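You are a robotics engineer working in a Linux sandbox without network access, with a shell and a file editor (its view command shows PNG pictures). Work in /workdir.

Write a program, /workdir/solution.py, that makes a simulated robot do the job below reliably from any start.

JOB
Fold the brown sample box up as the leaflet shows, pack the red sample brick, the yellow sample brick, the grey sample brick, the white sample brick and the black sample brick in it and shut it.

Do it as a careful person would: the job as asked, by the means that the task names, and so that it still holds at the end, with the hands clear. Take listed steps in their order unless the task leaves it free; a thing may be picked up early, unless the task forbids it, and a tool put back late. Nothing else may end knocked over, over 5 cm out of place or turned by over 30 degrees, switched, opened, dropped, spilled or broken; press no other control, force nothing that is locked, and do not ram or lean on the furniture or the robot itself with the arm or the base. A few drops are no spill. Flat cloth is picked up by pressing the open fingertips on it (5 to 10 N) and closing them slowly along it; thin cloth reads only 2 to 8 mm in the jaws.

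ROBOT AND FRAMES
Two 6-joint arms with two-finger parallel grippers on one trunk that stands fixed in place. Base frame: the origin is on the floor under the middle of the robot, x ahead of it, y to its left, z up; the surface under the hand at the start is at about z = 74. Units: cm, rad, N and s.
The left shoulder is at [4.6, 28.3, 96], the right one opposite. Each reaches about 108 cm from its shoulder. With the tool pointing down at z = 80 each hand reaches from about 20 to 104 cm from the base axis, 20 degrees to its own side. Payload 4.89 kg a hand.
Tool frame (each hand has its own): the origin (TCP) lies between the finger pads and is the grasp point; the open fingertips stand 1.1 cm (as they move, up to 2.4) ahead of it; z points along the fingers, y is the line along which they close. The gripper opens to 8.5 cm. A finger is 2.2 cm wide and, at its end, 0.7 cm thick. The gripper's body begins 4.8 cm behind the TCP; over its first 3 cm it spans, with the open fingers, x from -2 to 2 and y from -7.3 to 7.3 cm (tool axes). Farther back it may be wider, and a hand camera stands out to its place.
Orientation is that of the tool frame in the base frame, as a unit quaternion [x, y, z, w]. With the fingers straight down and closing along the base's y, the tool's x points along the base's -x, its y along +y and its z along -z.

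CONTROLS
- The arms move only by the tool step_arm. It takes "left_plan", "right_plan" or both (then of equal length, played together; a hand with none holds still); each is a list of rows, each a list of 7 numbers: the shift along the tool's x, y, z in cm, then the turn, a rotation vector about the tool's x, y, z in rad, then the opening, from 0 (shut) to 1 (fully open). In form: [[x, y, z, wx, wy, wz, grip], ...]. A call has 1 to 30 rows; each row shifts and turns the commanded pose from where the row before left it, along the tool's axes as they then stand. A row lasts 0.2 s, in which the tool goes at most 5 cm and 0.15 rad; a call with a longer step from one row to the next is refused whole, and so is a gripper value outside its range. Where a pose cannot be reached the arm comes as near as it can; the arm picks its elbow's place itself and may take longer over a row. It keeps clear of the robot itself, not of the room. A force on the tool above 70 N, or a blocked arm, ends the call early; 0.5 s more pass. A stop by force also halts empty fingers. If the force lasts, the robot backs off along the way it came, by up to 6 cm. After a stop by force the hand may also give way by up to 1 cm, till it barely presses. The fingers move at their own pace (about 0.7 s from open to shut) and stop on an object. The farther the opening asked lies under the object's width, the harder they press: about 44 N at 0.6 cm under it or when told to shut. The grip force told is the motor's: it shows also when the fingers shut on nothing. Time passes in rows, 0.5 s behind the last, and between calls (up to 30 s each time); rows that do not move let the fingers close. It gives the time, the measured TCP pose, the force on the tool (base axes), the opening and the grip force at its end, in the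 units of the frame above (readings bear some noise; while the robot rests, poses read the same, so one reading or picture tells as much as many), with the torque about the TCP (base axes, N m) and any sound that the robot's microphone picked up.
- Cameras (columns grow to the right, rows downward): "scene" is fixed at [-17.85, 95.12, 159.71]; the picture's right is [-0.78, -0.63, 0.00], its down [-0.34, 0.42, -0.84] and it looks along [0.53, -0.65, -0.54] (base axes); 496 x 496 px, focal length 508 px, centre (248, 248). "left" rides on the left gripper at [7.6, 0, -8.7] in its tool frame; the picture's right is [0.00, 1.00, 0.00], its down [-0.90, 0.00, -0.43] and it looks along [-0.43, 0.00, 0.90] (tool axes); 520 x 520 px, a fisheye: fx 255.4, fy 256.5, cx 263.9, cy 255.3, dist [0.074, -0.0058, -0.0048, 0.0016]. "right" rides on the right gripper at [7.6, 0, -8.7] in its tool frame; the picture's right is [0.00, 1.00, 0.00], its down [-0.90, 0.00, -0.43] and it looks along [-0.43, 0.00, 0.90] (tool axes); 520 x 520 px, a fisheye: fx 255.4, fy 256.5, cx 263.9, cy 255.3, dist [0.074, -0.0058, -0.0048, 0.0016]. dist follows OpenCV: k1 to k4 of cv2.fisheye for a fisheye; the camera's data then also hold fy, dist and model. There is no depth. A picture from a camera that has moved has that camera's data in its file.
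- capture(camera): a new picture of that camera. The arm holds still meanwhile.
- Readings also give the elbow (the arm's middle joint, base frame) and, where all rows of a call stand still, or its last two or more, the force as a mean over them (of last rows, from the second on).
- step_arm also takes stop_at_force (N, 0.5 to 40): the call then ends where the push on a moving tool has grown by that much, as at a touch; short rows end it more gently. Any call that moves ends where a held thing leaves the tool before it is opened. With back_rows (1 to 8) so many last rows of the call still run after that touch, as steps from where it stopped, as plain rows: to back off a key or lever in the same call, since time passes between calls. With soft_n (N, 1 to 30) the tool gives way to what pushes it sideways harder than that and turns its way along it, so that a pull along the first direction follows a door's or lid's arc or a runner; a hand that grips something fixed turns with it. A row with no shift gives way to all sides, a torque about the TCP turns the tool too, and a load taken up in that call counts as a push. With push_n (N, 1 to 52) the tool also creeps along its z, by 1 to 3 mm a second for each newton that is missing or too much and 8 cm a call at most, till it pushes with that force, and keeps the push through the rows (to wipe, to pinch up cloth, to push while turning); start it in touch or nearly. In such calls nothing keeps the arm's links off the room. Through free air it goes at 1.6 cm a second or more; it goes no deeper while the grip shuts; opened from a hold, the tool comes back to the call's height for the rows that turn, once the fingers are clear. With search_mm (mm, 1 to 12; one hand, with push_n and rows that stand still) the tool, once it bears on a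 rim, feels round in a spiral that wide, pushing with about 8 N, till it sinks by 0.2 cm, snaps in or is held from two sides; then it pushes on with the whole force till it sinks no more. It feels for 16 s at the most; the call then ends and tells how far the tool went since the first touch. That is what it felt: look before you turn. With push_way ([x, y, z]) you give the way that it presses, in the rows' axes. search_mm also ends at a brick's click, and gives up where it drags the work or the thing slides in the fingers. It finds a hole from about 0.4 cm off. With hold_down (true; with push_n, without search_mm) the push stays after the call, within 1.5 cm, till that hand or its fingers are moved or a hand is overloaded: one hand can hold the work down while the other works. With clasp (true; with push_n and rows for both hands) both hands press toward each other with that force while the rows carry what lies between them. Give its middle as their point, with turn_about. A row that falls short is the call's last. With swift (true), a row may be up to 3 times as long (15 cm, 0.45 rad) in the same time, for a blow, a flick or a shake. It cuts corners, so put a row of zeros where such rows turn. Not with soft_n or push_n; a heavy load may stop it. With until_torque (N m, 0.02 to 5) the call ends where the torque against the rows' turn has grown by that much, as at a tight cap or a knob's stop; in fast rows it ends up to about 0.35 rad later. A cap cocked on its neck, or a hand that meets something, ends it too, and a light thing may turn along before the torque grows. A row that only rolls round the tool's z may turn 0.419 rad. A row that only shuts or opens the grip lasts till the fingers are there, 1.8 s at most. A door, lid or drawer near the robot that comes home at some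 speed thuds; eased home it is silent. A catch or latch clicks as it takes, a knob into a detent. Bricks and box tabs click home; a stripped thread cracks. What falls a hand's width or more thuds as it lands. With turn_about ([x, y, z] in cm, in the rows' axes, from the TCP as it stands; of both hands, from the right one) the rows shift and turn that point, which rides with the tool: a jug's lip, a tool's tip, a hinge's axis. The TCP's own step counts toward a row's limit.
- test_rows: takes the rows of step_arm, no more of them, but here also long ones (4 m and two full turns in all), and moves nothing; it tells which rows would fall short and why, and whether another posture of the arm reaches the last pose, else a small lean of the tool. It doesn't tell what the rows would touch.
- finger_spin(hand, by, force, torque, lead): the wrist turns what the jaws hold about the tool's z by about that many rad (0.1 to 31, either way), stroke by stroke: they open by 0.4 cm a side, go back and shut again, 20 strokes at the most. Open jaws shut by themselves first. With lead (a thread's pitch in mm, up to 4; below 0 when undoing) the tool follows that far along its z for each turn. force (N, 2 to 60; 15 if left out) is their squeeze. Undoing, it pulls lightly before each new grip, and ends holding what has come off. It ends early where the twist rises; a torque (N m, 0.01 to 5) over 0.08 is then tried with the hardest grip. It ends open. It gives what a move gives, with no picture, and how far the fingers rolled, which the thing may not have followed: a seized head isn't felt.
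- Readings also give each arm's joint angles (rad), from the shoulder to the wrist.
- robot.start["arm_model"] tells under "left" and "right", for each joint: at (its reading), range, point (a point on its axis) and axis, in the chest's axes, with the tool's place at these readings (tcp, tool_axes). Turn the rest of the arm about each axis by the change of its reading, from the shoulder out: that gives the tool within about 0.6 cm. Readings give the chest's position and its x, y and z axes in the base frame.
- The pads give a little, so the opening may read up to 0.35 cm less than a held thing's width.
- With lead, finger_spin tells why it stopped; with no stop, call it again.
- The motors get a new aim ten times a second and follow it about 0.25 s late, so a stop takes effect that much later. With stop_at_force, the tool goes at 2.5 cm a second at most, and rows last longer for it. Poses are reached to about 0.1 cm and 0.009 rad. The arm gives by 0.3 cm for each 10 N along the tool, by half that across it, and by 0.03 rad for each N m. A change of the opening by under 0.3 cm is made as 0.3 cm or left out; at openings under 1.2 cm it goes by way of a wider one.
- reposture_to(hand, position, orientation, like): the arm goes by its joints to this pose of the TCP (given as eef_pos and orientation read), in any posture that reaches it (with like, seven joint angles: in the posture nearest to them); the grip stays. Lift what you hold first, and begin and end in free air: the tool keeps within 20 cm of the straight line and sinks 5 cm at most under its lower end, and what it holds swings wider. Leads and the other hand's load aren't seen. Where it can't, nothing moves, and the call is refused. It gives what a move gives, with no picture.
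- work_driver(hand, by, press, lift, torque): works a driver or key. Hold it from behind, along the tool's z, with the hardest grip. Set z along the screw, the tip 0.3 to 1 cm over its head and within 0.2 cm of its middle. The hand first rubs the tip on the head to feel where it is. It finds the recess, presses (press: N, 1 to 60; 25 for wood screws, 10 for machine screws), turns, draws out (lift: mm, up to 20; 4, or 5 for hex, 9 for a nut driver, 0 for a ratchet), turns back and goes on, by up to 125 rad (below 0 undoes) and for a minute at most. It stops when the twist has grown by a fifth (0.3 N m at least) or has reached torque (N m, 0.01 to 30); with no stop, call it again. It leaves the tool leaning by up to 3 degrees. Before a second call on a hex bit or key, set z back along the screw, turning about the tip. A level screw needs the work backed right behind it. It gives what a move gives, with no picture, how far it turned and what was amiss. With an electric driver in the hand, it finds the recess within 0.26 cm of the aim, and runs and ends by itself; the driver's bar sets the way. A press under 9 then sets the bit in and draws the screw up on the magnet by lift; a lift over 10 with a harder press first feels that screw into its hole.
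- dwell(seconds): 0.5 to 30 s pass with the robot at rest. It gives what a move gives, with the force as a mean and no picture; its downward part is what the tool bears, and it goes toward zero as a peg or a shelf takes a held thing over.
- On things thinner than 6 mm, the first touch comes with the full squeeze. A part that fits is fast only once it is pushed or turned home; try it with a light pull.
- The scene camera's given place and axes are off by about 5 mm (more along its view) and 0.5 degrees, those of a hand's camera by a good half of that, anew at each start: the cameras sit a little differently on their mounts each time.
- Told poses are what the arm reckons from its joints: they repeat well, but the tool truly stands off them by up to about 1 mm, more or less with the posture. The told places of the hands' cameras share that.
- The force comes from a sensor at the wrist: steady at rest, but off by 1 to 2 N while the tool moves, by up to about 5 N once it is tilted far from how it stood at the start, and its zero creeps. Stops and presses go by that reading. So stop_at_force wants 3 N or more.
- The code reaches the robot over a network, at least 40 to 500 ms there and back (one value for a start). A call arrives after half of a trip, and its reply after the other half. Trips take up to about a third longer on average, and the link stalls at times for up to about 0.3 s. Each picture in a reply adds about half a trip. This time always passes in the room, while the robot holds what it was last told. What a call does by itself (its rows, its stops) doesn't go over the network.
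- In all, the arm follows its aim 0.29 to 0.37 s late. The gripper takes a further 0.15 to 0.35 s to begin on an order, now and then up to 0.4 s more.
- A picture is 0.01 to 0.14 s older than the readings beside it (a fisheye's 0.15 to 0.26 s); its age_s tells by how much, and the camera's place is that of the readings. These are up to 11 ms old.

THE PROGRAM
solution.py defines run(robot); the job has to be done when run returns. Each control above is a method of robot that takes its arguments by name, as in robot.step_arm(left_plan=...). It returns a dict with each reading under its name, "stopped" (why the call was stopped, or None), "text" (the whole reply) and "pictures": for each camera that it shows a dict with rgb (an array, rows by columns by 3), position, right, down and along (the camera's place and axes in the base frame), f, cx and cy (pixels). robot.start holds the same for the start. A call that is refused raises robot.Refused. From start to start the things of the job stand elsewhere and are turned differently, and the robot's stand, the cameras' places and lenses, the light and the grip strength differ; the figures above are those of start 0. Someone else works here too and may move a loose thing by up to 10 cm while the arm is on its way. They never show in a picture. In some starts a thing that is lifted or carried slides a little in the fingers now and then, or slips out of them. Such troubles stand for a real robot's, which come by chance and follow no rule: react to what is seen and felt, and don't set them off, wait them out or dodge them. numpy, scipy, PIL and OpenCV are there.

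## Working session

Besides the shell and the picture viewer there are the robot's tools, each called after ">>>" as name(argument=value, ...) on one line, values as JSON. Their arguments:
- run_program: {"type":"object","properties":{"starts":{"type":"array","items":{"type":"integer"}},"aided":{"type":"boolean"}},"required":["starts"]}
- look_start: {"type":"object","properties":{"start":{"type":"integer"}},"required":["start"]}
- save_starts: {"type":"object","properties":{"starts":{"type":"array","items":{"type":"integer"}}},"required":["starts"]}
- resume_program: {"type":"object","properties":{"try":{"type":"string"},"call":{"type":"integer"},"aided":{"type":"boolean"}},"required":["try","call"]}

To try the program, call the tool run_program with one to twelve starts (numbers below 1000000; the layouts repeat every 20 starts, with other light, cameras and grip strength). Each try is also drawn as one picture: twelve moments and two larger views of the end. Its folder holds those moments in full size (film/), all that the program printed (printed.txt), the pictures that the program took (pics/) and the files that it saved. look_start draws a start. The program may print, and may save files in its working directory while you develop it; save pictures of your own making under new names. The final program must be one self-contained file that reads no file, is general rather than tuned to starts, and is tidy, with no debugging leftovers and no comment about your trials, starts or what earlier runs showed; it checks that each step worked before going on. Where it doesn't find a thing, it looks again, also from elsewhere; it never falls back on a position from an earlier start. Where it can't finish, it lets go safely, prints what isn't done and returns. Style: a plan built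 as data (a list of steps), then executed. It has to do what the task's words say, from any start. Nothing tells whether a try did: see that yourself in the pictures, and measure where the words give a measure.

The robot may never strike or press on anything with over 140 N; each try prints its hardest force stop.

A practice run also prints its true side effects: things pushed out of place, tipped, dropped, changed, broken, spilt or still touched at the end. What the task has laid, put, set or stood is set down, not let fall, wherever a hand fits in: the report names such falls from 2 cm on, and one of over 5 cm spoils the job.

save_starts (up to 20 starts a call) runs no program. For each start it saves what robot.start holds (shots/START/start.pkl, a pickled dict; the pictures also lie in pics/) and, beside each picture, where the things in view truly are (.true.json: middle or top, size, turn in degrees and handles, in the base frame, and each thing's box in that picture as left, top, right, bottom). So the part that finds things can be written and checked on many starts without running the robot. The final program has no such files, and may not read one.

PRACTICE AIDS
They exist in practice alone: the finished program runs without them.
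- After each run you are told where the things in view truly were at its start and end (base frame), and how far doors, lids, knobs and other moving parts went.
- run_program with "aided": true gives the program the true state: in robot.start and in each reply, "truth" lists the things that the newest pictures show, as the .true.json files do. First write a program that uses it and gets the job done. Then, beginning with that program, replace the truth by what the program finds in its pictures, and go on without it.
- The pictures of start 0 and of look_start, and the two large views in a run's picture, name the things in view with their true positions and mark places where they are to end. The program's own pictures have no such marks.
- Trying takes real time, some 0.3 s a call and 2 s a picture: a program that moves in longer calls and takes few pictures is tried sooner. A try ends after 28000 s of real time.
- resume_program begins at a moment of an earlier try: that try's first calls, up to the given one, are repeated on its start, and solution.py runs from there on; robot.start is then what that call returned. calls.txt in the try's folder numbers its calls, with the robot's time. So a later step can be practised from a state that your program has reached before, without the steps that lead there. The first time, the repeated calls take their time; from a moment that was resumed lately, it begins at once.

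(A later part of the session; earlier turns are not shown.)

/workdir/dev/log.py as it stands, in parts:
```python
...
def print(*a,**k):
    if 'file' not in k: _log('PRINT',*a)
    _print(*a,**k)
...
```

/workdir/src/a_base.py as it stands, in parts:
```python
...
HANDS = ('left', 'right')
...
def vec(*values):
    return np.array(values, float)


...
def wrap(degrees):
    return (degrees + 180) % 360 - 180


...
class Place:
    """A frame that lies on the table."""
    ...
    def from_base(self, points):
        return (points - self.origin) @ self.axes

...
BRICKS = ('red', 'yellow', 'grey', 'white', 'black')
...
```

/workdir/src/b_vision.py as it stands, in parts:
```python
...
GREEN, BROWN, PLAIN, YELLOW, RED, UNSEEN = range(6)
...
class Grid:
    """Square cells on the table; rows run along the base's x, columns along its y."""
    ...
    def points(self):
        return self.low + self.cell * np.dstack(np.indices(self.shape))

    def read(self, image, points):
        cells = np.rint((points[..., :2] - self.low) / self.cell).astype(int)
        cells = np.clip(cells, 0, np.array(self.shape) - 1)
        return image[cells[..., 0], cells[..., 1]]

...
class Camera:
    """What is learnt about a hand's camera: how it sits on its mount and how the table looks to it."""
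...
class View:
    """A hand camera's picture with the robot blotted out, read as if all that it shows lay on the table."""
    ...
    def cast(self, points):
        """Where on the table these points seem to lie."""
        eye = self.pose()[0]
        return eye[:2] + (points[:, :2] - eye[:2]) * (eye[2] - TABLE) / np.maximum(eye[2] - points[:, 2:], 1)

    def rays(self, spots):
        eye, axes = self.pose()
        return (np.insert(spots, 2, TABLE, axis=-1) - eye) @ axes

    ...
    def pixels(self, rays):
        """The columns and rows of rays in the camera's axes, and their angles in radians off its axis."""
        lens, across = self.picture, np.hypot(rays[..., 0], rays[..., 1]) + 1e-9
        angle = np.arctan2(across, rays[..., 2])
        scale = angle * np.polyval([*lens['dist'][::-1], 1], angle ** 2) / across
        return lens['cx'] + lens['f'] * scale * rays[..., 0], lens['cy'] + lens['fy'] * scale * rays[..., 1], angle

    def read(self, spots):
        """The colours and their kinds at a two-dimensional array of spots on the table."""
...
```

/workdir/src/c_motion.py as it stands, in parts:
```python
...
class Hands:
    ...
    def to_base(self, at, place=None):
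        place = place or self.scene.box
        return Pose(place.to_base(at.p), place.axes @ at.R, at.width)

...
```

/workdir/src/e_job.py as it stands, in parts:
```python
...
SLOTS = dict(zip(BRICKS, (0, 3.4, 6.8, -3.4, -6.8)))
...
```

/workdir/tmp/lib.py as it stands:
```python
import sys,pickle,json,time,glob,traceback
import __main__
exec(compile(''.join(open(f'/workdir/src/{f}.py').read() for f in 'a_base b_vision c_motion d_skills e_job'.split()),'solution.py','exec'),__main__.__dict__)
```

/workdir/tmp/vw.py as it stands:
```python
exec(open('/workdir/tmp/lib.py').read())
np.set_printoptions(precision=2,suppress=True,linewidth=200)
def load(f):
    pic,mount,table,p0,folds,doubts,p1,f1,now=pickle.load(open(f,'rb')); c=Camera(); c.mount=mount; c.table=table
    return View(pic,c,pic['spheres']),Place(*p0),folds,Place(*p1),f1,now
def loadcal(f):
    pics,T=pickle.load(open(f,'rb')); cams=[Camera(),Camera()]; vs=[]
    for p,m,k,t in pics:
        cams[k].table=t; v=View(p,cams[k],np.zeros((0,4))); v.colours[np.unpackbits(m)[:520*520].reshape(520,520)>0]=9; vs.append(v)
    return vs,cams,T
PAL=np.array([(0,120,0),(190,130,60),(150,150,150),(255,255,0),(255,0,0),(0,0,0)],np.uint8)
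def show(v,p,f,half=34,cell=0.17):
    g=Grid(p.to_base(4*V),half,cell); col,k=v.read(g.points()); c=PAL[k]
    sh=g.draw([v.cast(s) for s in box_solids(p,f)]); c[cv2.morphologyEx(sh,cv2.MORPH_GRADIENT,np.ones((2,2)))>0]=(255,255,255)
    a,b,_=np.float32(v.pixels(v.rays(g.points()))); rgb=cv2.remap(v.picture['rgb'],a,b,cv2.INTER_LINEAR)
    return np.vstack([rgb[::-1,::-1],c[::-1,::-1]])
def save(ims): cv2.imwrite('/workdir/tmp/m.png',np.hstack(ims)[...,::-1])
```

```bash
cd /workdir; grep -n -B4 -A3 "left the tool" runs/046_start{0,1,10}/log.txt | cut -c1-260; grep -c "left the tool" runs/04[0-5]*/log.txt; grep -n -B8 "slipped out" runs/046_start10/log.txt | cut -c1-220
```

```text
runs/046_start0/log.txt-341-[279 579s] roll_front>roll_front:1038  r:[ -6.03 -15.07   3.64] F[ 1. -2. -2.] w0.00 r6 
runs/046_start0/log.txt-342-[280 582s] roll_front>roll_front:1038  r:[ -3.51 -13.87   5.67] F[ 0. -3. -1.] w4.60 r6 
runs/046_start0/log.txt-343-[281 586s] roll_front>roll_front:1038  r:[ 1.43 -5.67  3.73] F[ 0. -1.  5.] w4.67 r19 
runs/046_start0/log.txt-344-[282 588s] roll_front>roll_front:1038  r:[ 1.4  -5.82  3.14] F[-1. -0.  4.] w4.25 r3 
runs/046_start0/log.txt:345:[283 590s] roll_front>roll_front:1038  r:[ 1.42 -5.93  2.81] F[ 0. -1.  3.] w3.55 r3 stopped in row 3 (right hand): the held thing left the tool; the commanded pose is now the measured one
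runs/046_start0/log.txt-346-[284 592s] roll_front>roll_front:1038  r:[ 1.46 -5.96  2.6 ] F[-0. -1.  4.] w3.55 r1 
runs/046_start0/log.txt-347-[285 593s] roll_front>roll_front:1040  r:[ 1.53 -5.86  2.16] F[-0. -1.  4.] w3.60 r3 
runs/046_start0/log.txt-348-[286 595s] roll_front>roll_front:1040  r:[ 1.53 -5.89  1.43] F[-0. -2.  5.] w3.40 r3 
runs/046_start0/log.txt-349-[287 597s] roll_front>roll_front:1040  r:[ 1.54 -5.84  0.57] F[-1. -1.  2.] w3.45 r3 
runs/046_start0/log.txt-350-[288 599s] roll_front>roll_front:1042  r:[ 1.51 -6.3   0.43] F[ 1. -1.  0.] w2.60 r3 
runs/046_start0/log.txt-351-[289 601s] roll_front>roll_front:1042  r:[ 1.52 -6.62  0.46] F[-1.  1.  0.] w2.08 r3 
runs/046_start0/log.txt:352:[290 604s] roll_front>roll_front:1042  r:[ 1.51 -6.92  0.45] F[-0.  0. -0.] w1.35 r3 stopped in row 3 (right hand): the held thing left the tool; the commanded pose is now the measured one
runs/046_start0/log.txt-353-[291 605s] roll_front>roll_front:1042  r:[ 1.47 -6.92  0.58] F[-0.  0. -0.] w1.35 r1 
runs/046_start0/log.txt-354-[292 607s] roll_front>roll_front:1042  r:[ 1.49 -6.98  0.54] F[ 1. -2.  1.] w0.93 r3 
runs/046_start0/log.txt-355-[293 609s] roll_front>roll_front>wait:680  l:[-9.77  2.19  0.74] F[-1.  4. -0.] w0.33 r0 seconds=2 heard: click, click
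--
runs/046_start0/log.txt-449-[370 754s] pack>move_brick>reach:739  r:[20.89  1.13  3.26] F[ 0. -0. -0.] w8.53 r2 
runs/046_start0/log.txt-450-[371 755s] pack>move_brick:1106  r:[20.9   1.14  1.12] F[-0.  0.  1.] w8.53 r1 stop_at_force=8 
runs/046_start0/log.txt-451-[372 758s] pack>move_brick:1108  r:[20.9   1.14  0.4 ] F[-0.  1.  1.] w6.35 r4 
runs/046_start0/log.txt-452-[373 759s] move_brick>reach>rise:725  r:[20.91  1.12  6.65] F[ 0. -0. -1.] w6.35 r2 
runs/046_start0/log.txt:453:[374 761s] pack>move_brick>reach:737  r:[10.63  0.66  6.5 ] F[-0. -0.  0.] w5.25 r11 stopped in row 7 (right hand): the held thing left the tool; the commanded pose is now the measured one
runs/046_start0/log.txt-454-[375 763s] pack>move_brick>reach:737  r:[3.35 0.32 6.51] F[ 0.  0. -0.] w5.25 r4 
runs/046_start0/log.txt-455-[376 764s] pack>move_brick>reach:739  r:[3.45 0.23 3.05] F[-0.  0.  0.] w5.25 r1 
runs/046_start0/log.txt-456-[376 764s] PRINT Could not pack the yellow brick: the yellow brick slipped out.
--
runs/046_start1/log.txt-88-[70 111s] put_aside>move_brick>reach:739  r:[-30.43  -5.79   3.42] F[-0.  0.  0.] w8.51 r2 
runs/046_start1/log.txt-89-[71 113s] make_room>put_aside>move_brick:1106  r:[-30.43  -5.79   1.19] F[ 0. -0. -0.] w8.51 r1 stop_at_force=8 
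runs/046_start1/log.txt-90-[72 115s] make_room>put_aside>move_brick:1108  r:[-30.43  -5.79   0.5 ] F[0. 1. 0.] w6.36 r4 
runs/046_start1/log.txt-91-[73 116s] move_brick>reach>rise:725  r:[-30.47  -5.81   3.45] F[ 0. -0. -0.] w6.36 r1 
runs/046_start1/log.txt:92:[74 116s] put_aside>move_brick>reach:737  r:[-30.98  -5.67   3.27] F[ 0. -0. -0.] w5.24 r2 stopped in row 1 (right hand): the held thing left the tool; the commanded pose is now the measured one
runs/046_start1/log.txt-93-[75 118s] put_aside>move_brick>reach:737  r:[-35.42  -5.03   3.21] F[ 0. -0. -1.] w5.24 r1 
runs/046_start1/log.txt-94-[76 118s] put_aside>move_brick>reach:739  r:[-35.3   -4.99   2.8 ] F[ 0. -0. -0.] w5.24 r1 
runs/046_start1/log.txt-95-[76 118s] PRINT Could not fold one side wall up: the red brick slipped out.
--
runs/046_start1/log.txt-385-[315 596s] roll_front>roll_front:1038  r:[ 1.47 -5.64  3.7 ] F[-0.  3.  4.] w4.64 r19 
runs/046_start1/log.txt-386-[316 598s] roll_front>roll_front:1038  r:[ 1.41 -5.78  3.19] F[-1.  2.  3.] w4.20 r3 
runs/046_start1/log.txt-387-[317 599s] roll_front>roll_front:1038  r:[ 1.41 -5.92  2.75] F[-0.  1.  4.] w3.63 r3 
runs/046_start1/log.txt-388-[318 600s] roll_front>roll_front:1040  r:[ 1.46 -5.84  2.35] F[-2.  1.  4.] w3.56 r3 
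runs/046_start1/log.txt:389:[319 602s] roll_front>roll_front:1040  r:[ 1.43 -5.8   1.72] F[-1.  0. -0.] w3.61 r3 stopped in row 3 (right hand): the held thing left the tool; the commanded pose is now the measured one
runs/046_start1/log.txt-390-[320 603s] roll_front>roll_front:1040  r:[ 1.47 -5.81  1.56] F[-2. -1.  6.] w3.61 r1 
runs/046_start1/log.txt-391-[321 604s] roll_front>roll_front:1040  r:[ 1.51 -5.8   0.7 ] F[-2. -1.  3.] w3.63 r3 
runs/046_start1/log.txt-392-[322 606s] roll_front>roll_front:1042  r:[ 1.51 -6.24  0.51] F[-1. -0. -0.] w2.75 r3 
--
runs/046_start1/log.txt-635-[523 956s] fold_wing>fold_wing>bend_flange:1150  r:[15.28 19.42 12.42] F[-2.  1. -1.] w2.99 r13 
runs/046_start1/log.txt-636-[524 958s] fold_wing>crimp_wing>reach:737  r:[14.72 19.55  8.21] F[-2.  1. -1.] w4.99 r7 
runs/046_start1/log.txt-637-[525 960s] fold_wing>crimp_wing>reach:739  r:[14.72 19.51  8.3 ] F[-2.  1. -0.] w4.99 r1 
runs/046_start1/log.txt-638-[526 962s] fold_wing>fold_wing>crimp_wing:1158  r:[ 8.65 17.96  8.28] F[-0.  2. -0.] w4.99 r8 
runs/046_start1/log.txt:639:[527 965s] fold_wing>fold_wing>crimp_wing:1160  r:[ 5.99 17.72  8.67] F[-1.  2. -1.] w1.96 r9 stopped in row 8 (right hand): the held thing left the tool; the commanded pose is now the measured one
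runs/046_start1/log.txt-640-[528 966s] fold_wing>fold_wing>crimp_wing:1160  r:[ 5.88 17.78  8.51] F[ 2.  2. -0.] w1.91 r1 
runs/046_start1/log.txt-641-[529 972s] fold_wing>crimp_wing>wait:680  l:[-0.22 -6.97  0.84] F[-1. -0. 20.] w0.97 r0 seconds=6 
runs/046_start1/log.txt-642-[530 976s] fold_wing>fold_wing>crimp_wing:1164  r:[15.71 18.62 10.61] F[-2.  1. -1.] w6.20 r12 
--
runs/046_start10/log.txt-376-[312 636s] roll_front>roll_front:1038  r:[ 1.5  -5.63  3.72] F[-2. -0.  4.] w4.68 r19 
runs/046_start10/log.txt-377-[313 637s] roll_front>roll_front:1038  r:[ 1.49 -5.82  3.12] F[-1. -1.  4.] w4.10 r3 
runs/046_start10/log.txt-378-[314 639s] roll_front>roll_front:1038  r:[ 1.44 -5.99  2.77] F[-2. -2.  6.] w3.49 r3 
runs/046_start10/log.txt-379-[315 640s] roll_front>roll_front:1040  r:[ 1.48 -5.89  2.36] F[-1. -3.  6.] w3.38 r3 
runs/046_start10/log.txt:380:[316 642s] roll_front>roll_front:1040  r:[ 1.48 -5.8   1.69] F[-0. -1.  0.] w3.38 r3 stopped in row 3 (right hand): the held thing left the tool; the commanded pose is now the measured one
runs/046_start10/log.txt-381-[317 643s] roll_front>roll_front:1040  r:[ 1.47 -5.81  1.67] F[ 1. -3.  7.] w3.38 r1 
runs/046_start10/log.txt-382-[318 645s] roll_front>roll_front:1040  r:[ 1.54 -5.83  0.59] F[0. 0. 0.] w3.60 r3 
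runs/046_start10/log.txt-383-[319 647s] roll_front>roll_front:1042  r:[ 1.53 -6.24  0.52] F[ 0.  0. -0.] w2.66 r3 
--
runs/046_start10/log.txt-441-[366 751s] pack>move_brick>reach:739  r:[20.17 -3.93  3.39] F[1. 0. 0.] w8.53 r2 
runs/046_start10/log.txt-442-[367 753s] pack>move_brick:1106  r:[20.17 -3.93  1.17] F[ 0. -0.  0.] w8.53 r1 stop_at_force=8 
runs/046_start10/log.txt-443-[368 755s] pack>move_brick:1108  r:[20.17 -3.93  0.5 ] F[ 1. -1.  1.] w6.37 r4 
runs/046_start10/log.txt-444-[369 756s] move_brick>reach>rise:725  r:[20.23 -3.88  6.82] F[ 0.  0. -0.] w6.37 r2 
runs/046_start10/log.txt:445:[370 759s] pack>move_brick>reach:737  r:[12.93 -2.42  6.51] F[ 1. -0. -0.] w5.26 r23 stopped in row 9 (right hand): the held thing left the tool; the commanded pose is now the measured one
runs/046_start10/log.txt-446-[371 763s] pack>move_brick>reach:737  r:[-0.02  0.26  6.5 ] F[ 1. -0. -0.] w5.26 r15 
runs/046_start10/log.txt-447-[372 764s] pack>move_brick>reach:739  r:[-0.01  0.28  3.1 ] F[ 0. -0.  0.] w5.26 r1 
runs/046_start10/log.txt-448-[372 764s] PRINT Could not pack the red brick: the red brick slipped out.
--
runs/046_start10/log.txt-480-[399 809s] put_aside>move_brick>reach:739  r:[14.61 -2.68  3.89] F[0. 0. 1.] w4.03 r2 
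runs/046_start10/log.txt-481-[400 811s] pack>put_aside>move_brick:1106  r:[14.53 -2.61  0.6 ] F[ 1. -0.  0.] w4.03 r1 stop_at_force=8 
runs/046_start10/log.txt-482-[401 813s] pack>put_aside>move_brick:1108  r:[14.53 -2.61  0.44] F[1. 0. 0.] w1.91 r4 
runs/046_start10/log.txt-483-[402 814s] move_brick>reach>rise:725  r:[14.54 -2.64  3.22] F[ 0.  0. -1.] w1.87 r1 
runs/046_start10/log.txt:484:[403 816s] put_aside>move_brick>reach:737  r:[29.65 -3.23  3.19] F[0. 0. 0.] w0.68 r6 stopped in row 6 (right hand): the held thing left the tool; the commanded pose is now the measured one
runs/046_start10/log.txt-485-[404 817s] put_aside>move_brick>reach:737  r:[29.67 -3.22  3.18] F[0. 0. 0.] w0.68 r1 
runs/046_start10/log.txt-486-[405 818s] put_aside>move_brick>reach:739  r:[29.71 -3.32  3.09] F[1. 0. 0.] w0.68 r1 
runs/046_start10/log.txt-487-[405 818s] PRINT Could not pack the red brick: the red brick slipped out.
runs/040_start3/log.txt:2
runs/041_start0/log.txt:3
runs/041_start1/log.txt:0
runs/041_start10/log.txt:0
runs/041_start11/log.txt:2
runs/041_start14/log.txt:0
runs/041_start15/log.txt:0
runs/041_start17/log.txt:1
runs/041_start7/log.txt:0
runs/042_start10/log.txt:0
runs/043_start0/log.txt:0
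runs/044_start0/log.txt:0
runs/045_start0/log.txt:0
440-[365 750s] pack>move_brick>reach:737  r:[20.26 -3.93  9.9 ] F[ 1. -0.  0.] w8.53 r25 
441-[366 751s] pack>move_brick>reach:739  r:[20.17 -3.93  3.39] F[1. 0. 0.] w8.53 r2 
442-[367 753s] pack>move_brick:1106  r:[20.17 -3.93  1.17] F[ 0. -0.  0.] w8.53 r1 stop_at_force=8 
443-[368 755s] pack>move_brick:1108  r:[20.17 -3.93  0.5 ] F[ 1. -1.  1.] w6.37 r4 
444-[369 756s] move_brick>reach>rise:725  r:[20.23 -3.88  6.82] F[ 0.  0. -0.] w6.37 r2 
445-[370 759s] pack>move_brick>reach:737  r:[12.93 -2.42  6.51] F[ 1. -0. -0.] w5.26 r23 stopped in row 9 (right hand): the held thing left the tool; the commanded pose is now the measured one
446-[371 763s] pack>move_brick>reach:737  r:[-0.02  0.26  6.5 ] F[ 1. -0. -0.] w5.26 r15 
447-[372 764s] pack>move_brick>reach:739  r:[-0.01  0.28  3.1 ] F[ 0. -0.  0.] w5.26 r1 
448:[372 764s] PRINT Could not pack the red brick: the red brick slipped out.
--
479-[398 807s] put_aside>move_brick>reach:737  r:[14.55 -2.48 10.1 ] F[0. 1. 0.] w4.03 r13 
480-[399 809s] put_aside>move_brick>reach:739  r:[14.61 -2.68  3.89] F[0. 0. 1.] w4.03 r2 
481-[400 811s] pack>put_aside>move_brick:1106  r:[14.53 -2.61  0.6 ] F[ 1. -0.  0.] w4.03 r1 stop_at_force=8 
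482-[401 813s] pack>put_aside>move_brick:1108  r:[14.53 -2.61  0.44] F[1. 0. 0.] w1.91 r4 
483-[402 814s] move_brick>reach>rise:725  r:[14.54 -2.64  3.22] F[ 0.  0. -1.] w1.87 r1 
484-[403 816s] put_aside>move_brick>reach:737  r:[29.65 -3.23  3.19] F[0. 0. 0.] w0.68 r6 stopped in row 6 (right hand): the held thing left the tool; the commanded pose is now the measured one
485-[404 817s] put_aside>move_brick>reach:737  r:[29.67 -3.22  3.18] F[0. 0. 0.] w0.68 r1 
486-[405 818s] put_aside>move_brick>reach:739  r:[29.71 -3.32  3.09] F[1. 0. 0.] w0.68 r1 
487:[405 818s] PRINT Could not pack the red brick: the red brick slipped out.
```

```bash
cd /workdir; cat > tmp/pk.py <<'E'
exec(open('/workdir/tmp/vw.py').read())
import re
for d in sys.argv[1:]:
    L=open(d+'/log.txt').read()
    m=re.search(r'\[(\d+) \d+s\] ===== fold the left wing',L)
    if not m: continue
    n=int(m.group(1)); fs=[f for f in sorted(glob.glob(d+'/fit_*.pkl')) if int(f[-7:-4])<=n]
    v,p0,folds,p1,f1,now=load(fs[-1]); b=now['brown sample box']; P=Place(*b['centre'][:2],b['yaw'])
    print(d,fs[-1][-11:],*[f"{k}{(P.from_base(vec(*now[k+' sample brick']['centre']))-vec(SLOTS[k],0.3,0))}{wrap(2*(now[k+' sample brick']['yaw']-P.yaw-90))/2:.0f}" for k in BRICKS if k+' sample brick' in now])
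    last=locals().get('last',[])+[show(v,p1,f1,16,0.1)]
save(last[:5])
E
python3 tmp/pk.py runs/046_start*; ls runs/046_start0 | head -80 | tr '\n' ' '; grep -h "left the tool" runs/04*/log.txt | awk '{print $3}' | sort | uniq -c
```

```text
runs/046_start0 fit_491.pkl red[0.2 0.2 1.2]0 yellow[0.  0.1 1.2]1 grey[0.  0.2 1.2]1 white[0.2 0.1 1.2]0 black[-0.   0.2  1.2]0
runs/046_start1 fit_472.pkl red[0.1 0.1 1.2]1 yellow[0.1 0.1 1.2]0 grey[0.1 0.1 1.2]0 white[-0.1  0.1  1.2]0 black[ 0.1 -0.   1.2]0
runs/046_start10 fit_528.pkl red[-0.09  0.    1.8 ]0 yellow[-0.09  0.14  1.2 ]-1 grey[ 0.41 -0.03  1.2 ]0 white[0.11 0.26 1.2 ]0 black[0.1  0.02 1.2 ]0
runs/046_start14 fit_455.pkl red[-0.2  0.1  1.2]0 yellow[-0.1  0.1  1.2]0 grey[-0.3  0.2  2. ]0 white[-0.5  0.3  1.2]0 black[-0.2  0.2  1.2]0
runs/046_start15 fit_473.pkl red[-0.1 -0.1  1.2]1 yellow[0.31 0.24 1.2 ]-1 grey[0.31 0.18 1.2 ]-1 white[0.11 0.26 1.2 ]0 black[0.11 0.22 1.2 ]0
runs/046_start2 fit_412.pkl red[0.11 0.2  1.2 ]0 yellow[-0.09  0.24  1.2 ]-1 grey[0.11 0.18 1.2 ]-1 white[0.01 0.26 1.2 ]0 black[0.21 0.22 1.2 ]0
runs/046_start4 fit_425.pkl red[-0.2  0.2  1.2]-1 yellow[-0.2  0.3  1.2]1 grey[-0.2  0.3  1.2]1 white[0.  0.1 1.2]0 black[0.  0.1 1.2]0
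cal_044.pkl cal_064.pkl calls.txt film film.png fit_100.pkl fit_108.pkl fit_129.pkl fit_140.pkl fit_153.pkl fit_157.pkl fit_165.pkl fit_184.pkl fit_192.pkl fit_200.pkl fit_213.pkl fit_226.pkl fit_238.pkl fit_246.pkl fit_259.pkl fit_272.pkl fit_305.pkl fit_318.pkl fit_327.pkl fit_349.pkl fit_431.pkl fit_450.pkl fit_472.pkl fit_491.pkl fit_495.pkl fit_507.pkl fit_524.pkl fit_535.pkl fit_553.pkl fit_564.pkl fit_573.pkl fit_600.pkl log.txt pics printed.txt solution.py state_00_64.pkl state_01_129.pkl state_02_153.pkl state_03_184.pkl state_04_213.pkl state_05_226.pkl state_06_259.pkl state_07_272.pkl state_08_305.pkl state_09_318.pkl state_10_349.pkl state_11_431.pkl state_12_450.pkl state_13_472.pkl state_14_491.pkl state_15_524.pkl state_16_553.pkl state_17_564.pkl state_18_600.pkl state_19_603.pkl       1 fold_ear>fold_ear:1005
      1 fold_wing>fold_wing>crimp_wing:1119
      2 fold_wing>fold_wing>crimp_wing:1122
      5 fold_wing>fold_wing>crimp_wing:1160
      1 move_brick>reach>rise:720
      2 pack>move_brick>reach:737
      2 put_aside>move_brick>reach:737
      2 roll_front>roll_front:1006
      1 roll_front>roll_front:1009
      1 roll_front>roll_front:1010
      3 roll_front>roll_front:1038
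      4 roll_front>roll_front:1040
      1 roll_front>roll_front:1042
      1 shut_lid>shut_lid:1221
```

View /workdir/tmp/m.png

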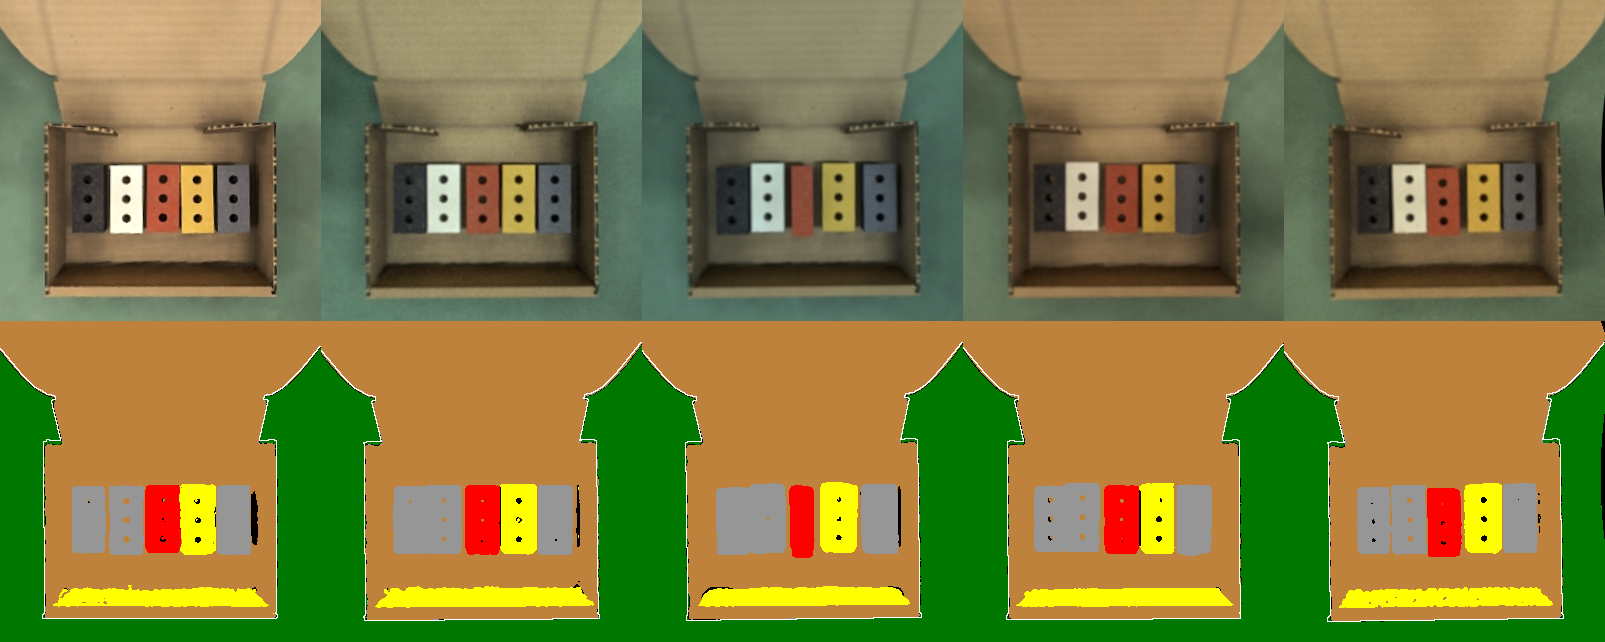

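```bash
cd /workdir; awk '/===== pack the yellow/,/===== pack the white/' runs/046_start14/log.txt | cut -c1-250; grep -n -B6 "Could not pack the red" runs/046_start14/log.txt | cut -c1-300; grep -h "BRICKS" runs/046*/log.txt | grep -o "err([^)]*)" | tr -d 'er()[],' | awk '{print}' | head -0
```

```text
[374 723s] ===== pack the yellow brick
[375 726s] look>hover>reach:737  r:[39.66 15.57 13.8 ] F[-2. -1.  0.] w7.40 r12 
[376 728s] look>hover>reach:739  r:[39.64 15.58 13.8 ] F[-1. -0. -0.] w7.40 r1 
[377 729s] find_brick>look>hover:864  r:[39.64 15.58 13.8 ] F[-2. -1.  0.] w7.40 r2 
[378 729s] capture right 41 find_brick>look>capture:1302
[378 729s]   BRICKS grey(56.2,-55.0,3,h1.9)err([-0.2  -0.24],-2) yellow(65.6,-49.6,12,h1.9)err([-0.17 -0.21],0)
[379 731s] pack>move_brick>reach:737  r:[32.3  14.03 10.02] F[-2.  0. -0.] w8.47 r2 
[380 732s] pack>move_brick>reach:739  r:[32.32 14.09  3.35] F[-2. -0.  0.] w8.47 r2 
[381 734s] pack>move_brick:1106  r:[32.31 14.08  1.13] F[-2. -1.  0.] w8.47 r1 stop_at_force=8 
[382 736s] pack>move_brick:1108  r:[32.31 14.08  0.44] F[-2. -1.  0.] w6.36 r4 
[383 737s] move_brick>reach>rise:725  r:[32.33 14.09  6.77] F[-1. -0. -0.] w6.36 r2 
[384 740s] pack>move_brick>reach:737  r:[3.31 0.36 6.82] F[-2. -1. -0.] w6.36 r12 
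[385 741s] pack>move_brick>reach:739  r:[3.41 0.28 3.28] F[-1. -1. -0.] w6.36 r1 
[386 743s] pack>move_brick:1116  r:[3.43 0.29 0.76] F[-1. -1.  0.] w6.36 r1 stop_at_force=5 stopped in row 1 (right hand): the force on the tool changed by as much as was asked; the commanded pose now lies on the row's line, as far along as the tool 
[387 745s] pack>move_brick:1117  r:[3.43 0.3  1.05] F[-1. -0. -0.] w7.40 r3 
[388 746s] pack>move_brick>rise:725  r:[3.45 0.26 8.03] F[-1. -0. -1.] w7.40 r2 
[389 747s] hover>reach>rise:725  r:[3.45 0.25 9.95] F[-2. -1.  0.] w7.40 r1 
[390 749s] look>hover>reach:737  r:[ 7.69  3.49 19.81] F[-1.  0. -0.] w7.40 r3 
[391 750s] look>hover>reach:739  r:[ 7.66  3.49 19.8 ] F[-2.  0. -0.] w7.40 r1 
[392 751s] see>look>hover:864  r:[ 7.66  3.5  19.8 ] F[-2. -0. -0.] w7.40 r2 
[393 751s] capture right 42 see>look>capture:1302
[393 751s]   FIT (51.46,-17.31,-89.9) moved([0.   0.03],-0.0) err([ 0.28 -0.26],-0.1,t0) agree 118 Bw=36 Fw=89 Iw=95 LBe=93 LFe=93 Ls=92 RBe=93 RFe=93 Rs=90 Wt=84 | TRUE Bw=37 Fw=89 Iw=91 Lid=-1 RBe=92 RFe=90 Rw=-1 Rs=89 Wt=88
[393 751s]   MISFIT 0.0
[393 751s] ===== pack the grey brick
[394 755s] look>hover>reach:737  r:[45.35  4.96 13.77] F[-2. -1.  0.] w7.40 r14 
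[395 756s] look>hover>reach:739  r:[45.31  5.06 13.79] F[-2. -0.  1.] w7.40 r1 
[396 757s] find_brick>look>hover:864  r:[45.31  5.06 13.8 ] F[-2. -0.  0.] w7.40 r2 
[397 757s] capture right 43 find_brick>look>capture:1302
[397 757s]   BRICKS grey(56.1,-55.1,-179,h1.9)err([0.14 0.23],0)
[398 763s] pack>move_brick>reach:737  r:[37.8   4.57 10.09] F[-1.  0. -0.] w8.47 r24 
[399 764s] pack>move_brick>reach:739  r:[37.72  4.59  3.38] F[-2.  0.  0.] w8.47 r2 
[400 766s] pack>move_brick:1106  r:[37.71  4.57  1.13] F[-1.  0.  0.] w8.47 r1 stop_at_force=8 
[401 768s] pack>move_brick:1108  r:[37.71  4.56  0.43] F[-2. -0.  0.] w6.36 r4 
[402 769s] move_brick>reach>rise:725  r:[37.72  4.56  6.76] F[-1. -0. -1.] w6.36 r2 
[403 776s] pack>move_brick>reach:737  r:[7.8  0.28 6.78] F[-2. -0. -1.] w6.36 r30 
[404 777s] pack>move_brick>reach:737  r:[6.86 0.17 6.76] F[-1.  0. -1.] w6.36 r1 
[405 778s] pack>move_brick>reach:739  r:[6.78 0.29 3.32] F[-1. -0. -0.] w6.36 r1 
[406 779s] pack>move_brick:1116  r:[6.78 0.32 2.63] F[-3. -0.  1.] w6.36 r1 stop_at_force=5 stopped in row 1 (right hand): the force on the tool changed by as much as was asked; the commanded pose now lies on the row's line, as far along as the tool 
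[407 781s] pack>move_brick:1117  r:[6.78 0.31 2.92] F[-2. -0.  0.] w7.40 r3 
[408 782s] pack>move_brick>rise:725  r:[6.81 0.29 7.98] F[-2. -1. -0.] w7.40 r2 
[409 783s] hover>reach>rise:725  r:[6.77 0.31 9.97] F[-1.  0. -1.] w7.40 r1 
[410 785s] look>hover>reach:737  r:[ 7.68  3.46 19.83] F[-2. -0. -1.] w7.40 r3 
[411 786s] look>hover>reach:739  r:[ 7.68  3.59 19.71] F[-2. -0. -0.] w7.40 r1 
[412 787s] see>look>hover:864  r:[ 7.67  3.59 19.7 ] F[-1. -0.  0.] w7.40 r2 
[413 787s] capture right 44 see>look>capture:1302
[413 787s]   FIT (51.43,-17.31,-89.9) moved([-0.01 -0.02],-0.0) err([ 0.29 -0.13],-0.1,t0) agree 117 Bw=36 Fw=89 Iw=95 LBe=93 LFe=93 Ls=92 RBe=93 RFe=93 Rs=89 Wt=84 | TRUE Bw=37 Fw=89 Iw=91 Lid=-1 RBe=92 RFe=90 Rw=-1 Rs=89 Wt=88
[413 787s]   MISFIT 0.0
[413 787s] ===== pack the white brick
412-[344 666s] find_brick>look>hover:864  r:[ 41.54 -10.3   12.85] F[-1. -1. -1.] w0.00 r2 
413-[345 666s] capture right 37 find_brick>look>capture:1302
414-[345 666s]   BRICKS grey(56.1,-55.1,179,h1.9)err([0.09 0.19],2) red(45.0,-53.0,153,h1.9)err([0.01 0.23],1)
415-[346 672s] pack>move_brick>reach:737  r:[35.42 -6.46 10.11] F[-1. -0.  1.] w8.52 r24 
416-[347 674s] pack>move_brick>reach:739  r:[35.3  -6.57  3.37] F[-1.  0.  1.] w8.52 r2 
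417-[348 675s] pack>move_brick:1106  r:[35.31 -6.58  1.83] F[-2.  0.  2.] w8.52 r1 stop_at_force=8 stopped in row 1 (right hand): the force on the tool changed by as much as was asked; the commanded pose now lies on the row's line, as far along as the tool go
418:[348 675s] PRINT Could not pack the red brick: the fingers landed on something at the red brick.
```

```bash
cd /workdir; cat > tmp/pk2.py <<'E'
exec(open('/workdir/tmp/vw.py').read())
import re
for d in sys.argv[1:]:
    L=open(d+'/log.txt').read()
    m=re.search(r'\[(\d+) \d+s\] ===== fold the left wing',L)
    if not m: continue
    n=int(m.group(1)); fs=[f for f in sorted(glob.glob(d+'/fit_*.pkl')) if int(f[-7:-4])<=n]
    v,p0,folds,p1,f1,now=load(fs[-1])
    def rd(pts):
        c,k=v.read(v.cast(p1.to_base(np.array(pts)))[None]); return np.median(c[0],0)
    out=[f'{k}{rd([(SLOTS[k]+u,0.3+w,2.1) for u in (-.9,.9) for w in np.linspace(-2.5,2.5,9)])}' for k in BRICKS]
    out+=[f'wall{rd([(u,-6.7,z) for u in np.linspace(-7,7,9) for z in (1,2,3,4)])}',f'floor{rd([(u,w,.25) for u in np.linspace(-7,7,9) for w in (-5,5)])}']
    print(d[-7:],*out)
E
python3 tmp/pk2.py runs/04[0-6]_start*
```

```text
_start3 red[ 0.88 -0.14 -0.12] yellow[ 0.4  -0.56  0.29] grey[ 0.21  0.2  -0.08] white[0.22 0.08 0.73] black[ 0.23  0.16 -0.64] wall[ 0.53 -0.4  -0.84] floor[ 0.36 -0.11  0.09]
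start11 red[ 0.89 -0.14 -0.29] yellow[ 0.4  -0.59  0.13] grey[ 0.21  0.2  -0.27] white[0.22 0.07 0.58] black[ 0.23  0.15 -0.88] wall[ 0.49 -0.3  -0.78] floor[ 0.37 -0.11 -0.14]
start17 red[ 0.86 -0.15 -0.1 ] yellow[ 0.38 -0.55  0.3 ] grey[ 0.21  0.19 -0.1 ] white[0.19 0.12 0.7 ] black[ 0.24  0.14 -0.64] wall[ 0.52 -0.4  -0.8 ] floor[ 0.35 -0.12  0.1 ]
_start0 red[ 0.87 -0.14 -0.16] yellow[ 0.38 -0.57  0.25] grey[ 0.21  0.2  -0.12] white[0.17 0.09 0.68] black[ 0.23  0.15 -0.71] wall[ 0.51 -0.36 -0.82] floor[ 0.36 -0.12  0.02]
_start1 red[ 0.89 -0.14 -0.1 ] yellow[ 0.41 -0.57  0.33] grey[ 0.21  0.2  -0.05] white[0.23 0.07 0.75] black[ 0.21  0.16 -0.66] wall[ 0.53 -0.41 -0.85] floor[ 0.37 -0.11  0.09]
start10 red[ 0.8  -0.13 -0.38] yellow[ 0.4  -0.57  0.12] grey[ 0.21  0.2  -0.27] white[0.22 0.07 0.53] black[ 0.22  0.16 -0.91] wall[ 0.53 -0.41 -1.06] floor[ 0.37 -0.11 -0.09]
start14 red[ 0.9  -0.14 -0.33] yellow[ 0.4  -0.6   0.06] grey[ 0.23  0.18 -0.56] white[0.22 0.08 0.5 ] black[ 0.24  0.15 -0.94] wall[ 0.53 -0.43 -0.97] floor[ 0.37 -0.11 -0.11]
start15 red[ 0.89 -0.14 -0.19] yellow[ 0.4  -0.57  0.24] grey[ 0.21  0.21 -0.13] white[0.22 0.09 0.67] black[ 0.22  0.14 -0.8 ] wall[ 0.51 -0.39 -0.77] floor[ 0.36 -0.1   0.  ]
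_start2 red[ 0.88 -0.14 -0.25] yellow[ 0.4  -0.57  0.19] grey[ 0.21  0.2  -0.19] white[0.21 0.08 0.61] black[ 0.24  0.14 -0.81] wall[ 0.53 -0.43 -0.94] floor[ 0.36 -0.11 -0.03]
_start4 red[ 0.79 -0.16 -0.07] yellow[ 0.16 -0.31  0.33] grey[0.19 0.19 0.  ] white[0.1  0.22 0.54] black[ 0.22  0.12 -0.62] wall[ 0.51 -0.42 -0.82] floor[ 0.32 -0.11  0.11]
```

```bash
cd /workdir; cat > tmp/pk3.py <<'E'
exec(open('/workdir/tmp/vw.py').read())
ims=[]
for f in sorted(glob.glob('runs/046_start4/fit_*.pkl')):
    v,p0,folds,p1,f1,now=load(f); rgb=v.picture['rgb']
    print(f[-11:],(rgb.max(2)>=253).mean().round(3),np.median(rgb[30:260,100:420].reshape(-1,3),0),v.camera.table)
    if 340<int(f[-7:-4])<430: ims.append(show(v,p1,f1,16,0.1))
save(ims)
E
python3 tmp/pk3.py
```

```text
fit_100.pkl 0.139 [250. 203. 143.] [-0.1  -0.25  5.01]
fit_108.pkl 0.0 [129. 119.  84.] [-0.2  -0.21  4.75]
fit_127.pkl 0.0 [117. 110.  78.] [-0.2  -0.21  4.75]
fit_138.pkl 0.0 [142. 129.  94.] [-0.2  -0.21  4.75]
fit_151.pkl 0.0 [136. 122.  89.] [-0.2  -0.21  4.75]
fit_155.pkl 0.0 [151. 136.  99.] [-0.2  -0.21  4.75]
fit_163.pkl 0.128 [243. 195. 137.] [-0.1  -0.25  5.01]
fit_182.pkl 0.013 [214. 172. 121.] [-0.1  -0.25  5.01]
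fit_190.pkl 0.0 [131. 123.  88.] [-0.2  -0.21  4.75]
fit_198.pkl 0.0 [194. 160. 114.] [-0.1  -0.25  5.01]
fit_212.pkl 0.021 [197. 166. 118.] [-0.1  -0.25  5.01]
fit_225.pkl 0.062 [201. 172. 122.] [-0.1  -0.25  5.01]
fit_237.pkl 0.007 [232. 188. 133.] [-0.1  -0.25  5.01]
fit_245.pkl 0.0 [118. 116.  84.] [-0.2  -0.21  4.75]
fit_258.pkl 0.0 [121. 120.  86.] [-0.2  -0.21  4.75]
fit_271.pkl 0.0 [118. 118.  85.] [-0.2  -0.21  4.75]
fit_302.pkl 0.0 [108.5 110.   78. ] [-0.2  -0.21  4.75]
fit_315.pkl 0.0 [105. 103.  74.] [-0.2  -0.21  4.75]
fit_324.pkl 0.189 [239. 198. 145.] [-0.1  -0.25  5.01]
fit_346.pkl 0.0 [110. 105.  75.] [-0.2  -0.21  4.75]
fit_365.pkl 0.0 [108. 103.  73.] [-0.2  -0.21  4.75]
fit_384.pkl 0.0 [94. 90. 63.] [-0.2  -0.21  4.75]
fit_406.pkl 0.033 [202. 175. 131.] [-0.1  -0.25  5.01]
fit_425.pkl 0.06 [198. 178. 133.] [-0.1  -0.25  5.01]
fit_429.pkl 0.066 [195. 179. 134.] [-0.1  -0.25  5.01]
fit_441.pkl 0.0 [110. 101.  73.] [-0.2  -0.21  4.75]
fit_459.pkl 0.0 [100.  94.  70.] [-0.2  -0.21  4.75]
fit_470.pkl 0.0 [102.  97.  71.] [-0.2  -0.21  4.75]
fit_488.pkl 0.0 [97. 91. 66.] [-0.2  -0.21  4.75]
fit_499.pkl 0.0 [95. 89. 65.] [-0.2  -0.21  4.75]
fit_508.pkl 0.0 [105.  97.  71.] [-0.2  -0.21  4.75]
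fit_536.pkl 0.0 [102. 120.  94.] [-0.2  -0.21  4.75]
fit_543.pkl 0.0 [112. 127.  96.] [-0.2  -0.21  4.75]
fit_569.pkl 0.0 [111. 132. 103.] [-0.2  -0.21  4.75]
```

View /workdir/tmp/m.png

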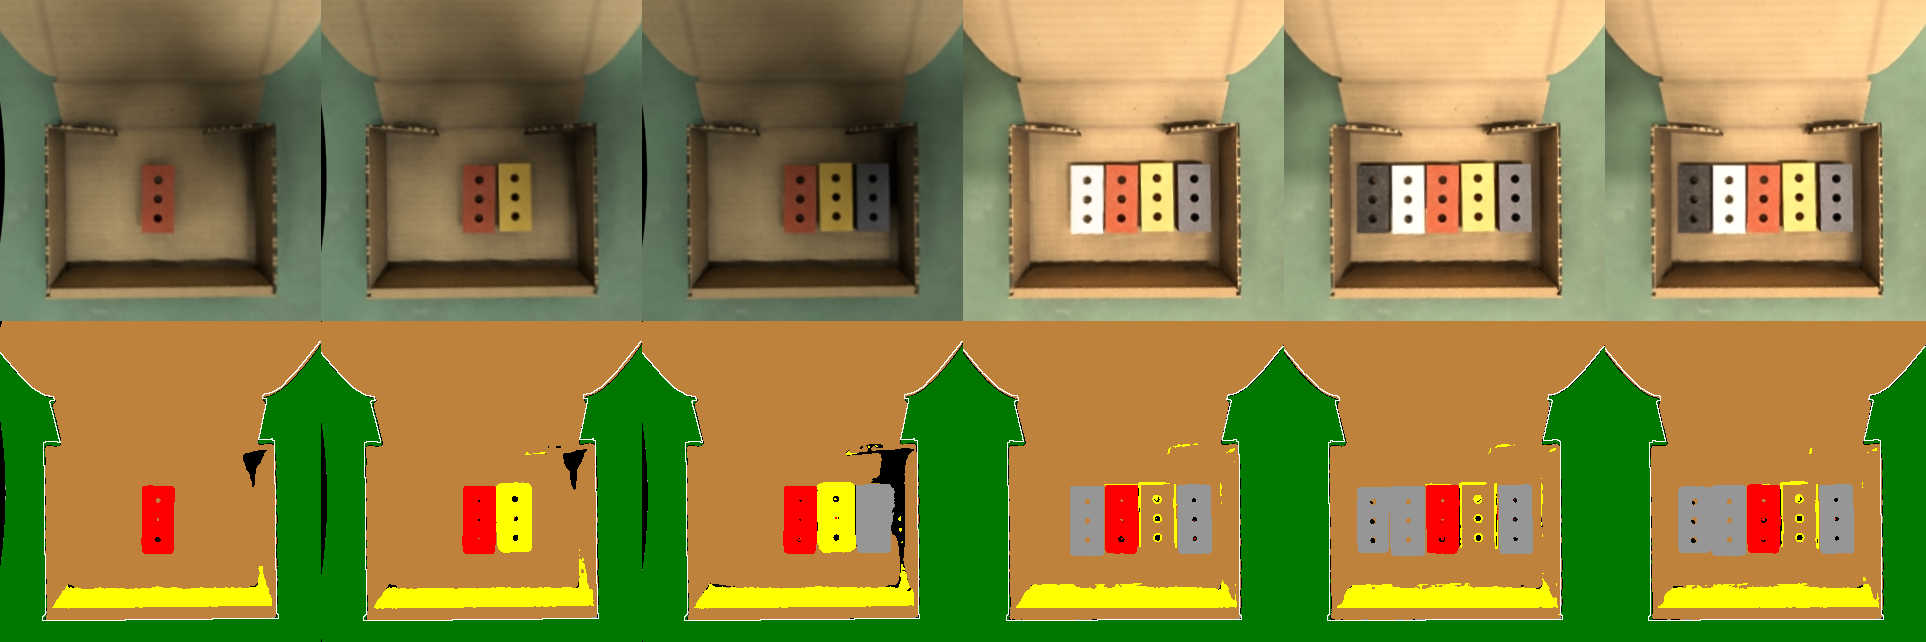

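```bash
cd /workdir; cat > tmp/ex.py <<'E'
exec(open('/workdir/tmp/vw.py').read())
rows=[]
for d in sorted(glob.glob('shots/*'),key=lambda s:int(s.split('/')[1])):
    s=pickle.load(open(d+'/start.pkl','rb'))
    for h in HANDS:
        c=Camera(); v=View(s['pictures'][h],c,np.zeros((0,4))); rgb=v.picture['rgb']
        g=Grid((60,0),vec(40,50),0.5); col,k=v.read(g.points())
        rows.append((c.table[2],d,h,c.table.round(2),(rgb.max(2)>=253).mean().round(3),np.percentile(col[k==BROWN][:,2],[50,90]) if (k==BROWN).sum()>200 else None))
rows.sort(key=lambda r:-r[0])
for r in rows[:10]+rows[-5:]: print(*r[1:])
print(len(rows),np.percentile([r[0] for r in rows],[0,10,50,90,100]))
v,p0,folds,p1,f1,now=load('runs/046_start4/fit_425.pkl')
for k in BRICKS:
    a,b,_=v.pixels(v.rays(v.cast(p1.to_base(np.array([(SLOTS[k]+.9,0.3,2.1)])))))
    print(k,v.picture['rgb'][int(b[0]),int(a[0])])
rgb=v.picture['rgb'].reshape(-1,3).astype(float); c=v.colours.reshape(-1,3)
for lo in range(60,260,15):
    m=(rgb[:,1]>=lo)&(rgb[:,1]<lo+15)&(c[:,0]>0.15)&(c[:,0]<0.5)&(c[:,1]<0)&(c[:,1]>-0.25)
    if m.sum()>50: print(lo,m.sum(),np.median(rgb[m],0),np.median(c[m],0))
E
python3 tmp/ex.py
```

```text
shots/4 left [-0.1  -0.25  5.04] 0.072 [0.2  0.28]
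shots/163 left [-0.14 -0.24  5.03] 0.052 [0.16 0.23]
shots/19 left [-0.22 -0.14  4.98] 0.003 [0.05 0.22]
shots/16 left [-0.16 -0.24  4.93] 0.036 [0.21 0.27]
shots/8 left [-0.31 -0.1   4.92] 0.01 [0.23 0.28]
shots/63 left [-0.12 -0.26  4.92] 0.034 [0.18 0.26]
shots/103 left [-0.28 -0.14  4.91] 0.001 [0.16 0.31]
shots/0 left [-0.16 -0.2   4.91] 0.023 [0.07 0.19]
shots/6 right [-0.17 -0.16  4.9 ] 0.016 [0.19 0.28]
shots/18 left [-0.1 -0.3  4.9] 0.026 [0.26 0.3 ]
shots/12 right [-0.23 -0.17  4.52] 0.0 [0.29 0.35]
shots/43 right [-0.15 -0.22  4.46] 0.0 [0.32 0.37]
shots/15 right [-0.14 -0.25  4.43] 0.0 [0.35 0.41]
shots/5 right [-0.19 -0.15  4.4 ] 0.0 [0.38 0.45]
shots/43 left [-0.18 -0.22  4.37] 0.0 [0.2  0.28]
62 [4.37 4.55 4.69 4.91 5.04]
red [253 124  81]
yellow [255 239 133]
grey [150 138 130]
white [255 255 248]
black [88 77 67]
60 1357 [87. 66. 42.] [ 0.35 -0.14 -0.78]
75 1247 [107.  82.  53.] [ 0.36 -0.14 -0.57]
90 1099 [125.  96.  64.] [ 0.35 -0.14 -0.42]
105 1232 [143. 112.  76.] [ 0.34 -0.12 -0.3 ]
120 1344 [160. 127.  88.] [ 0.33 -0.11 -0.19]
135 2316 [179. 143.  99.] [ 0.32 -0.12 -0.07]
150 3550 [197. 158. 109.] [ 0.32 -0.12  0.03]
165 4905 [214. 172. 120.] [ 0.32 -0.11  0.11]
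180 9459 [235. 190. 134.] [ 0.31 -0.1   0.21]
195 29952 [248. 203. 143.] [ 0.3  -0.1   0.27]
210 8775 [255. 213. 152.] [ 0.28 -0.09  0.32]
225 75 [252. 227. 169.] [ 0.2  -0.05  0.31]
```

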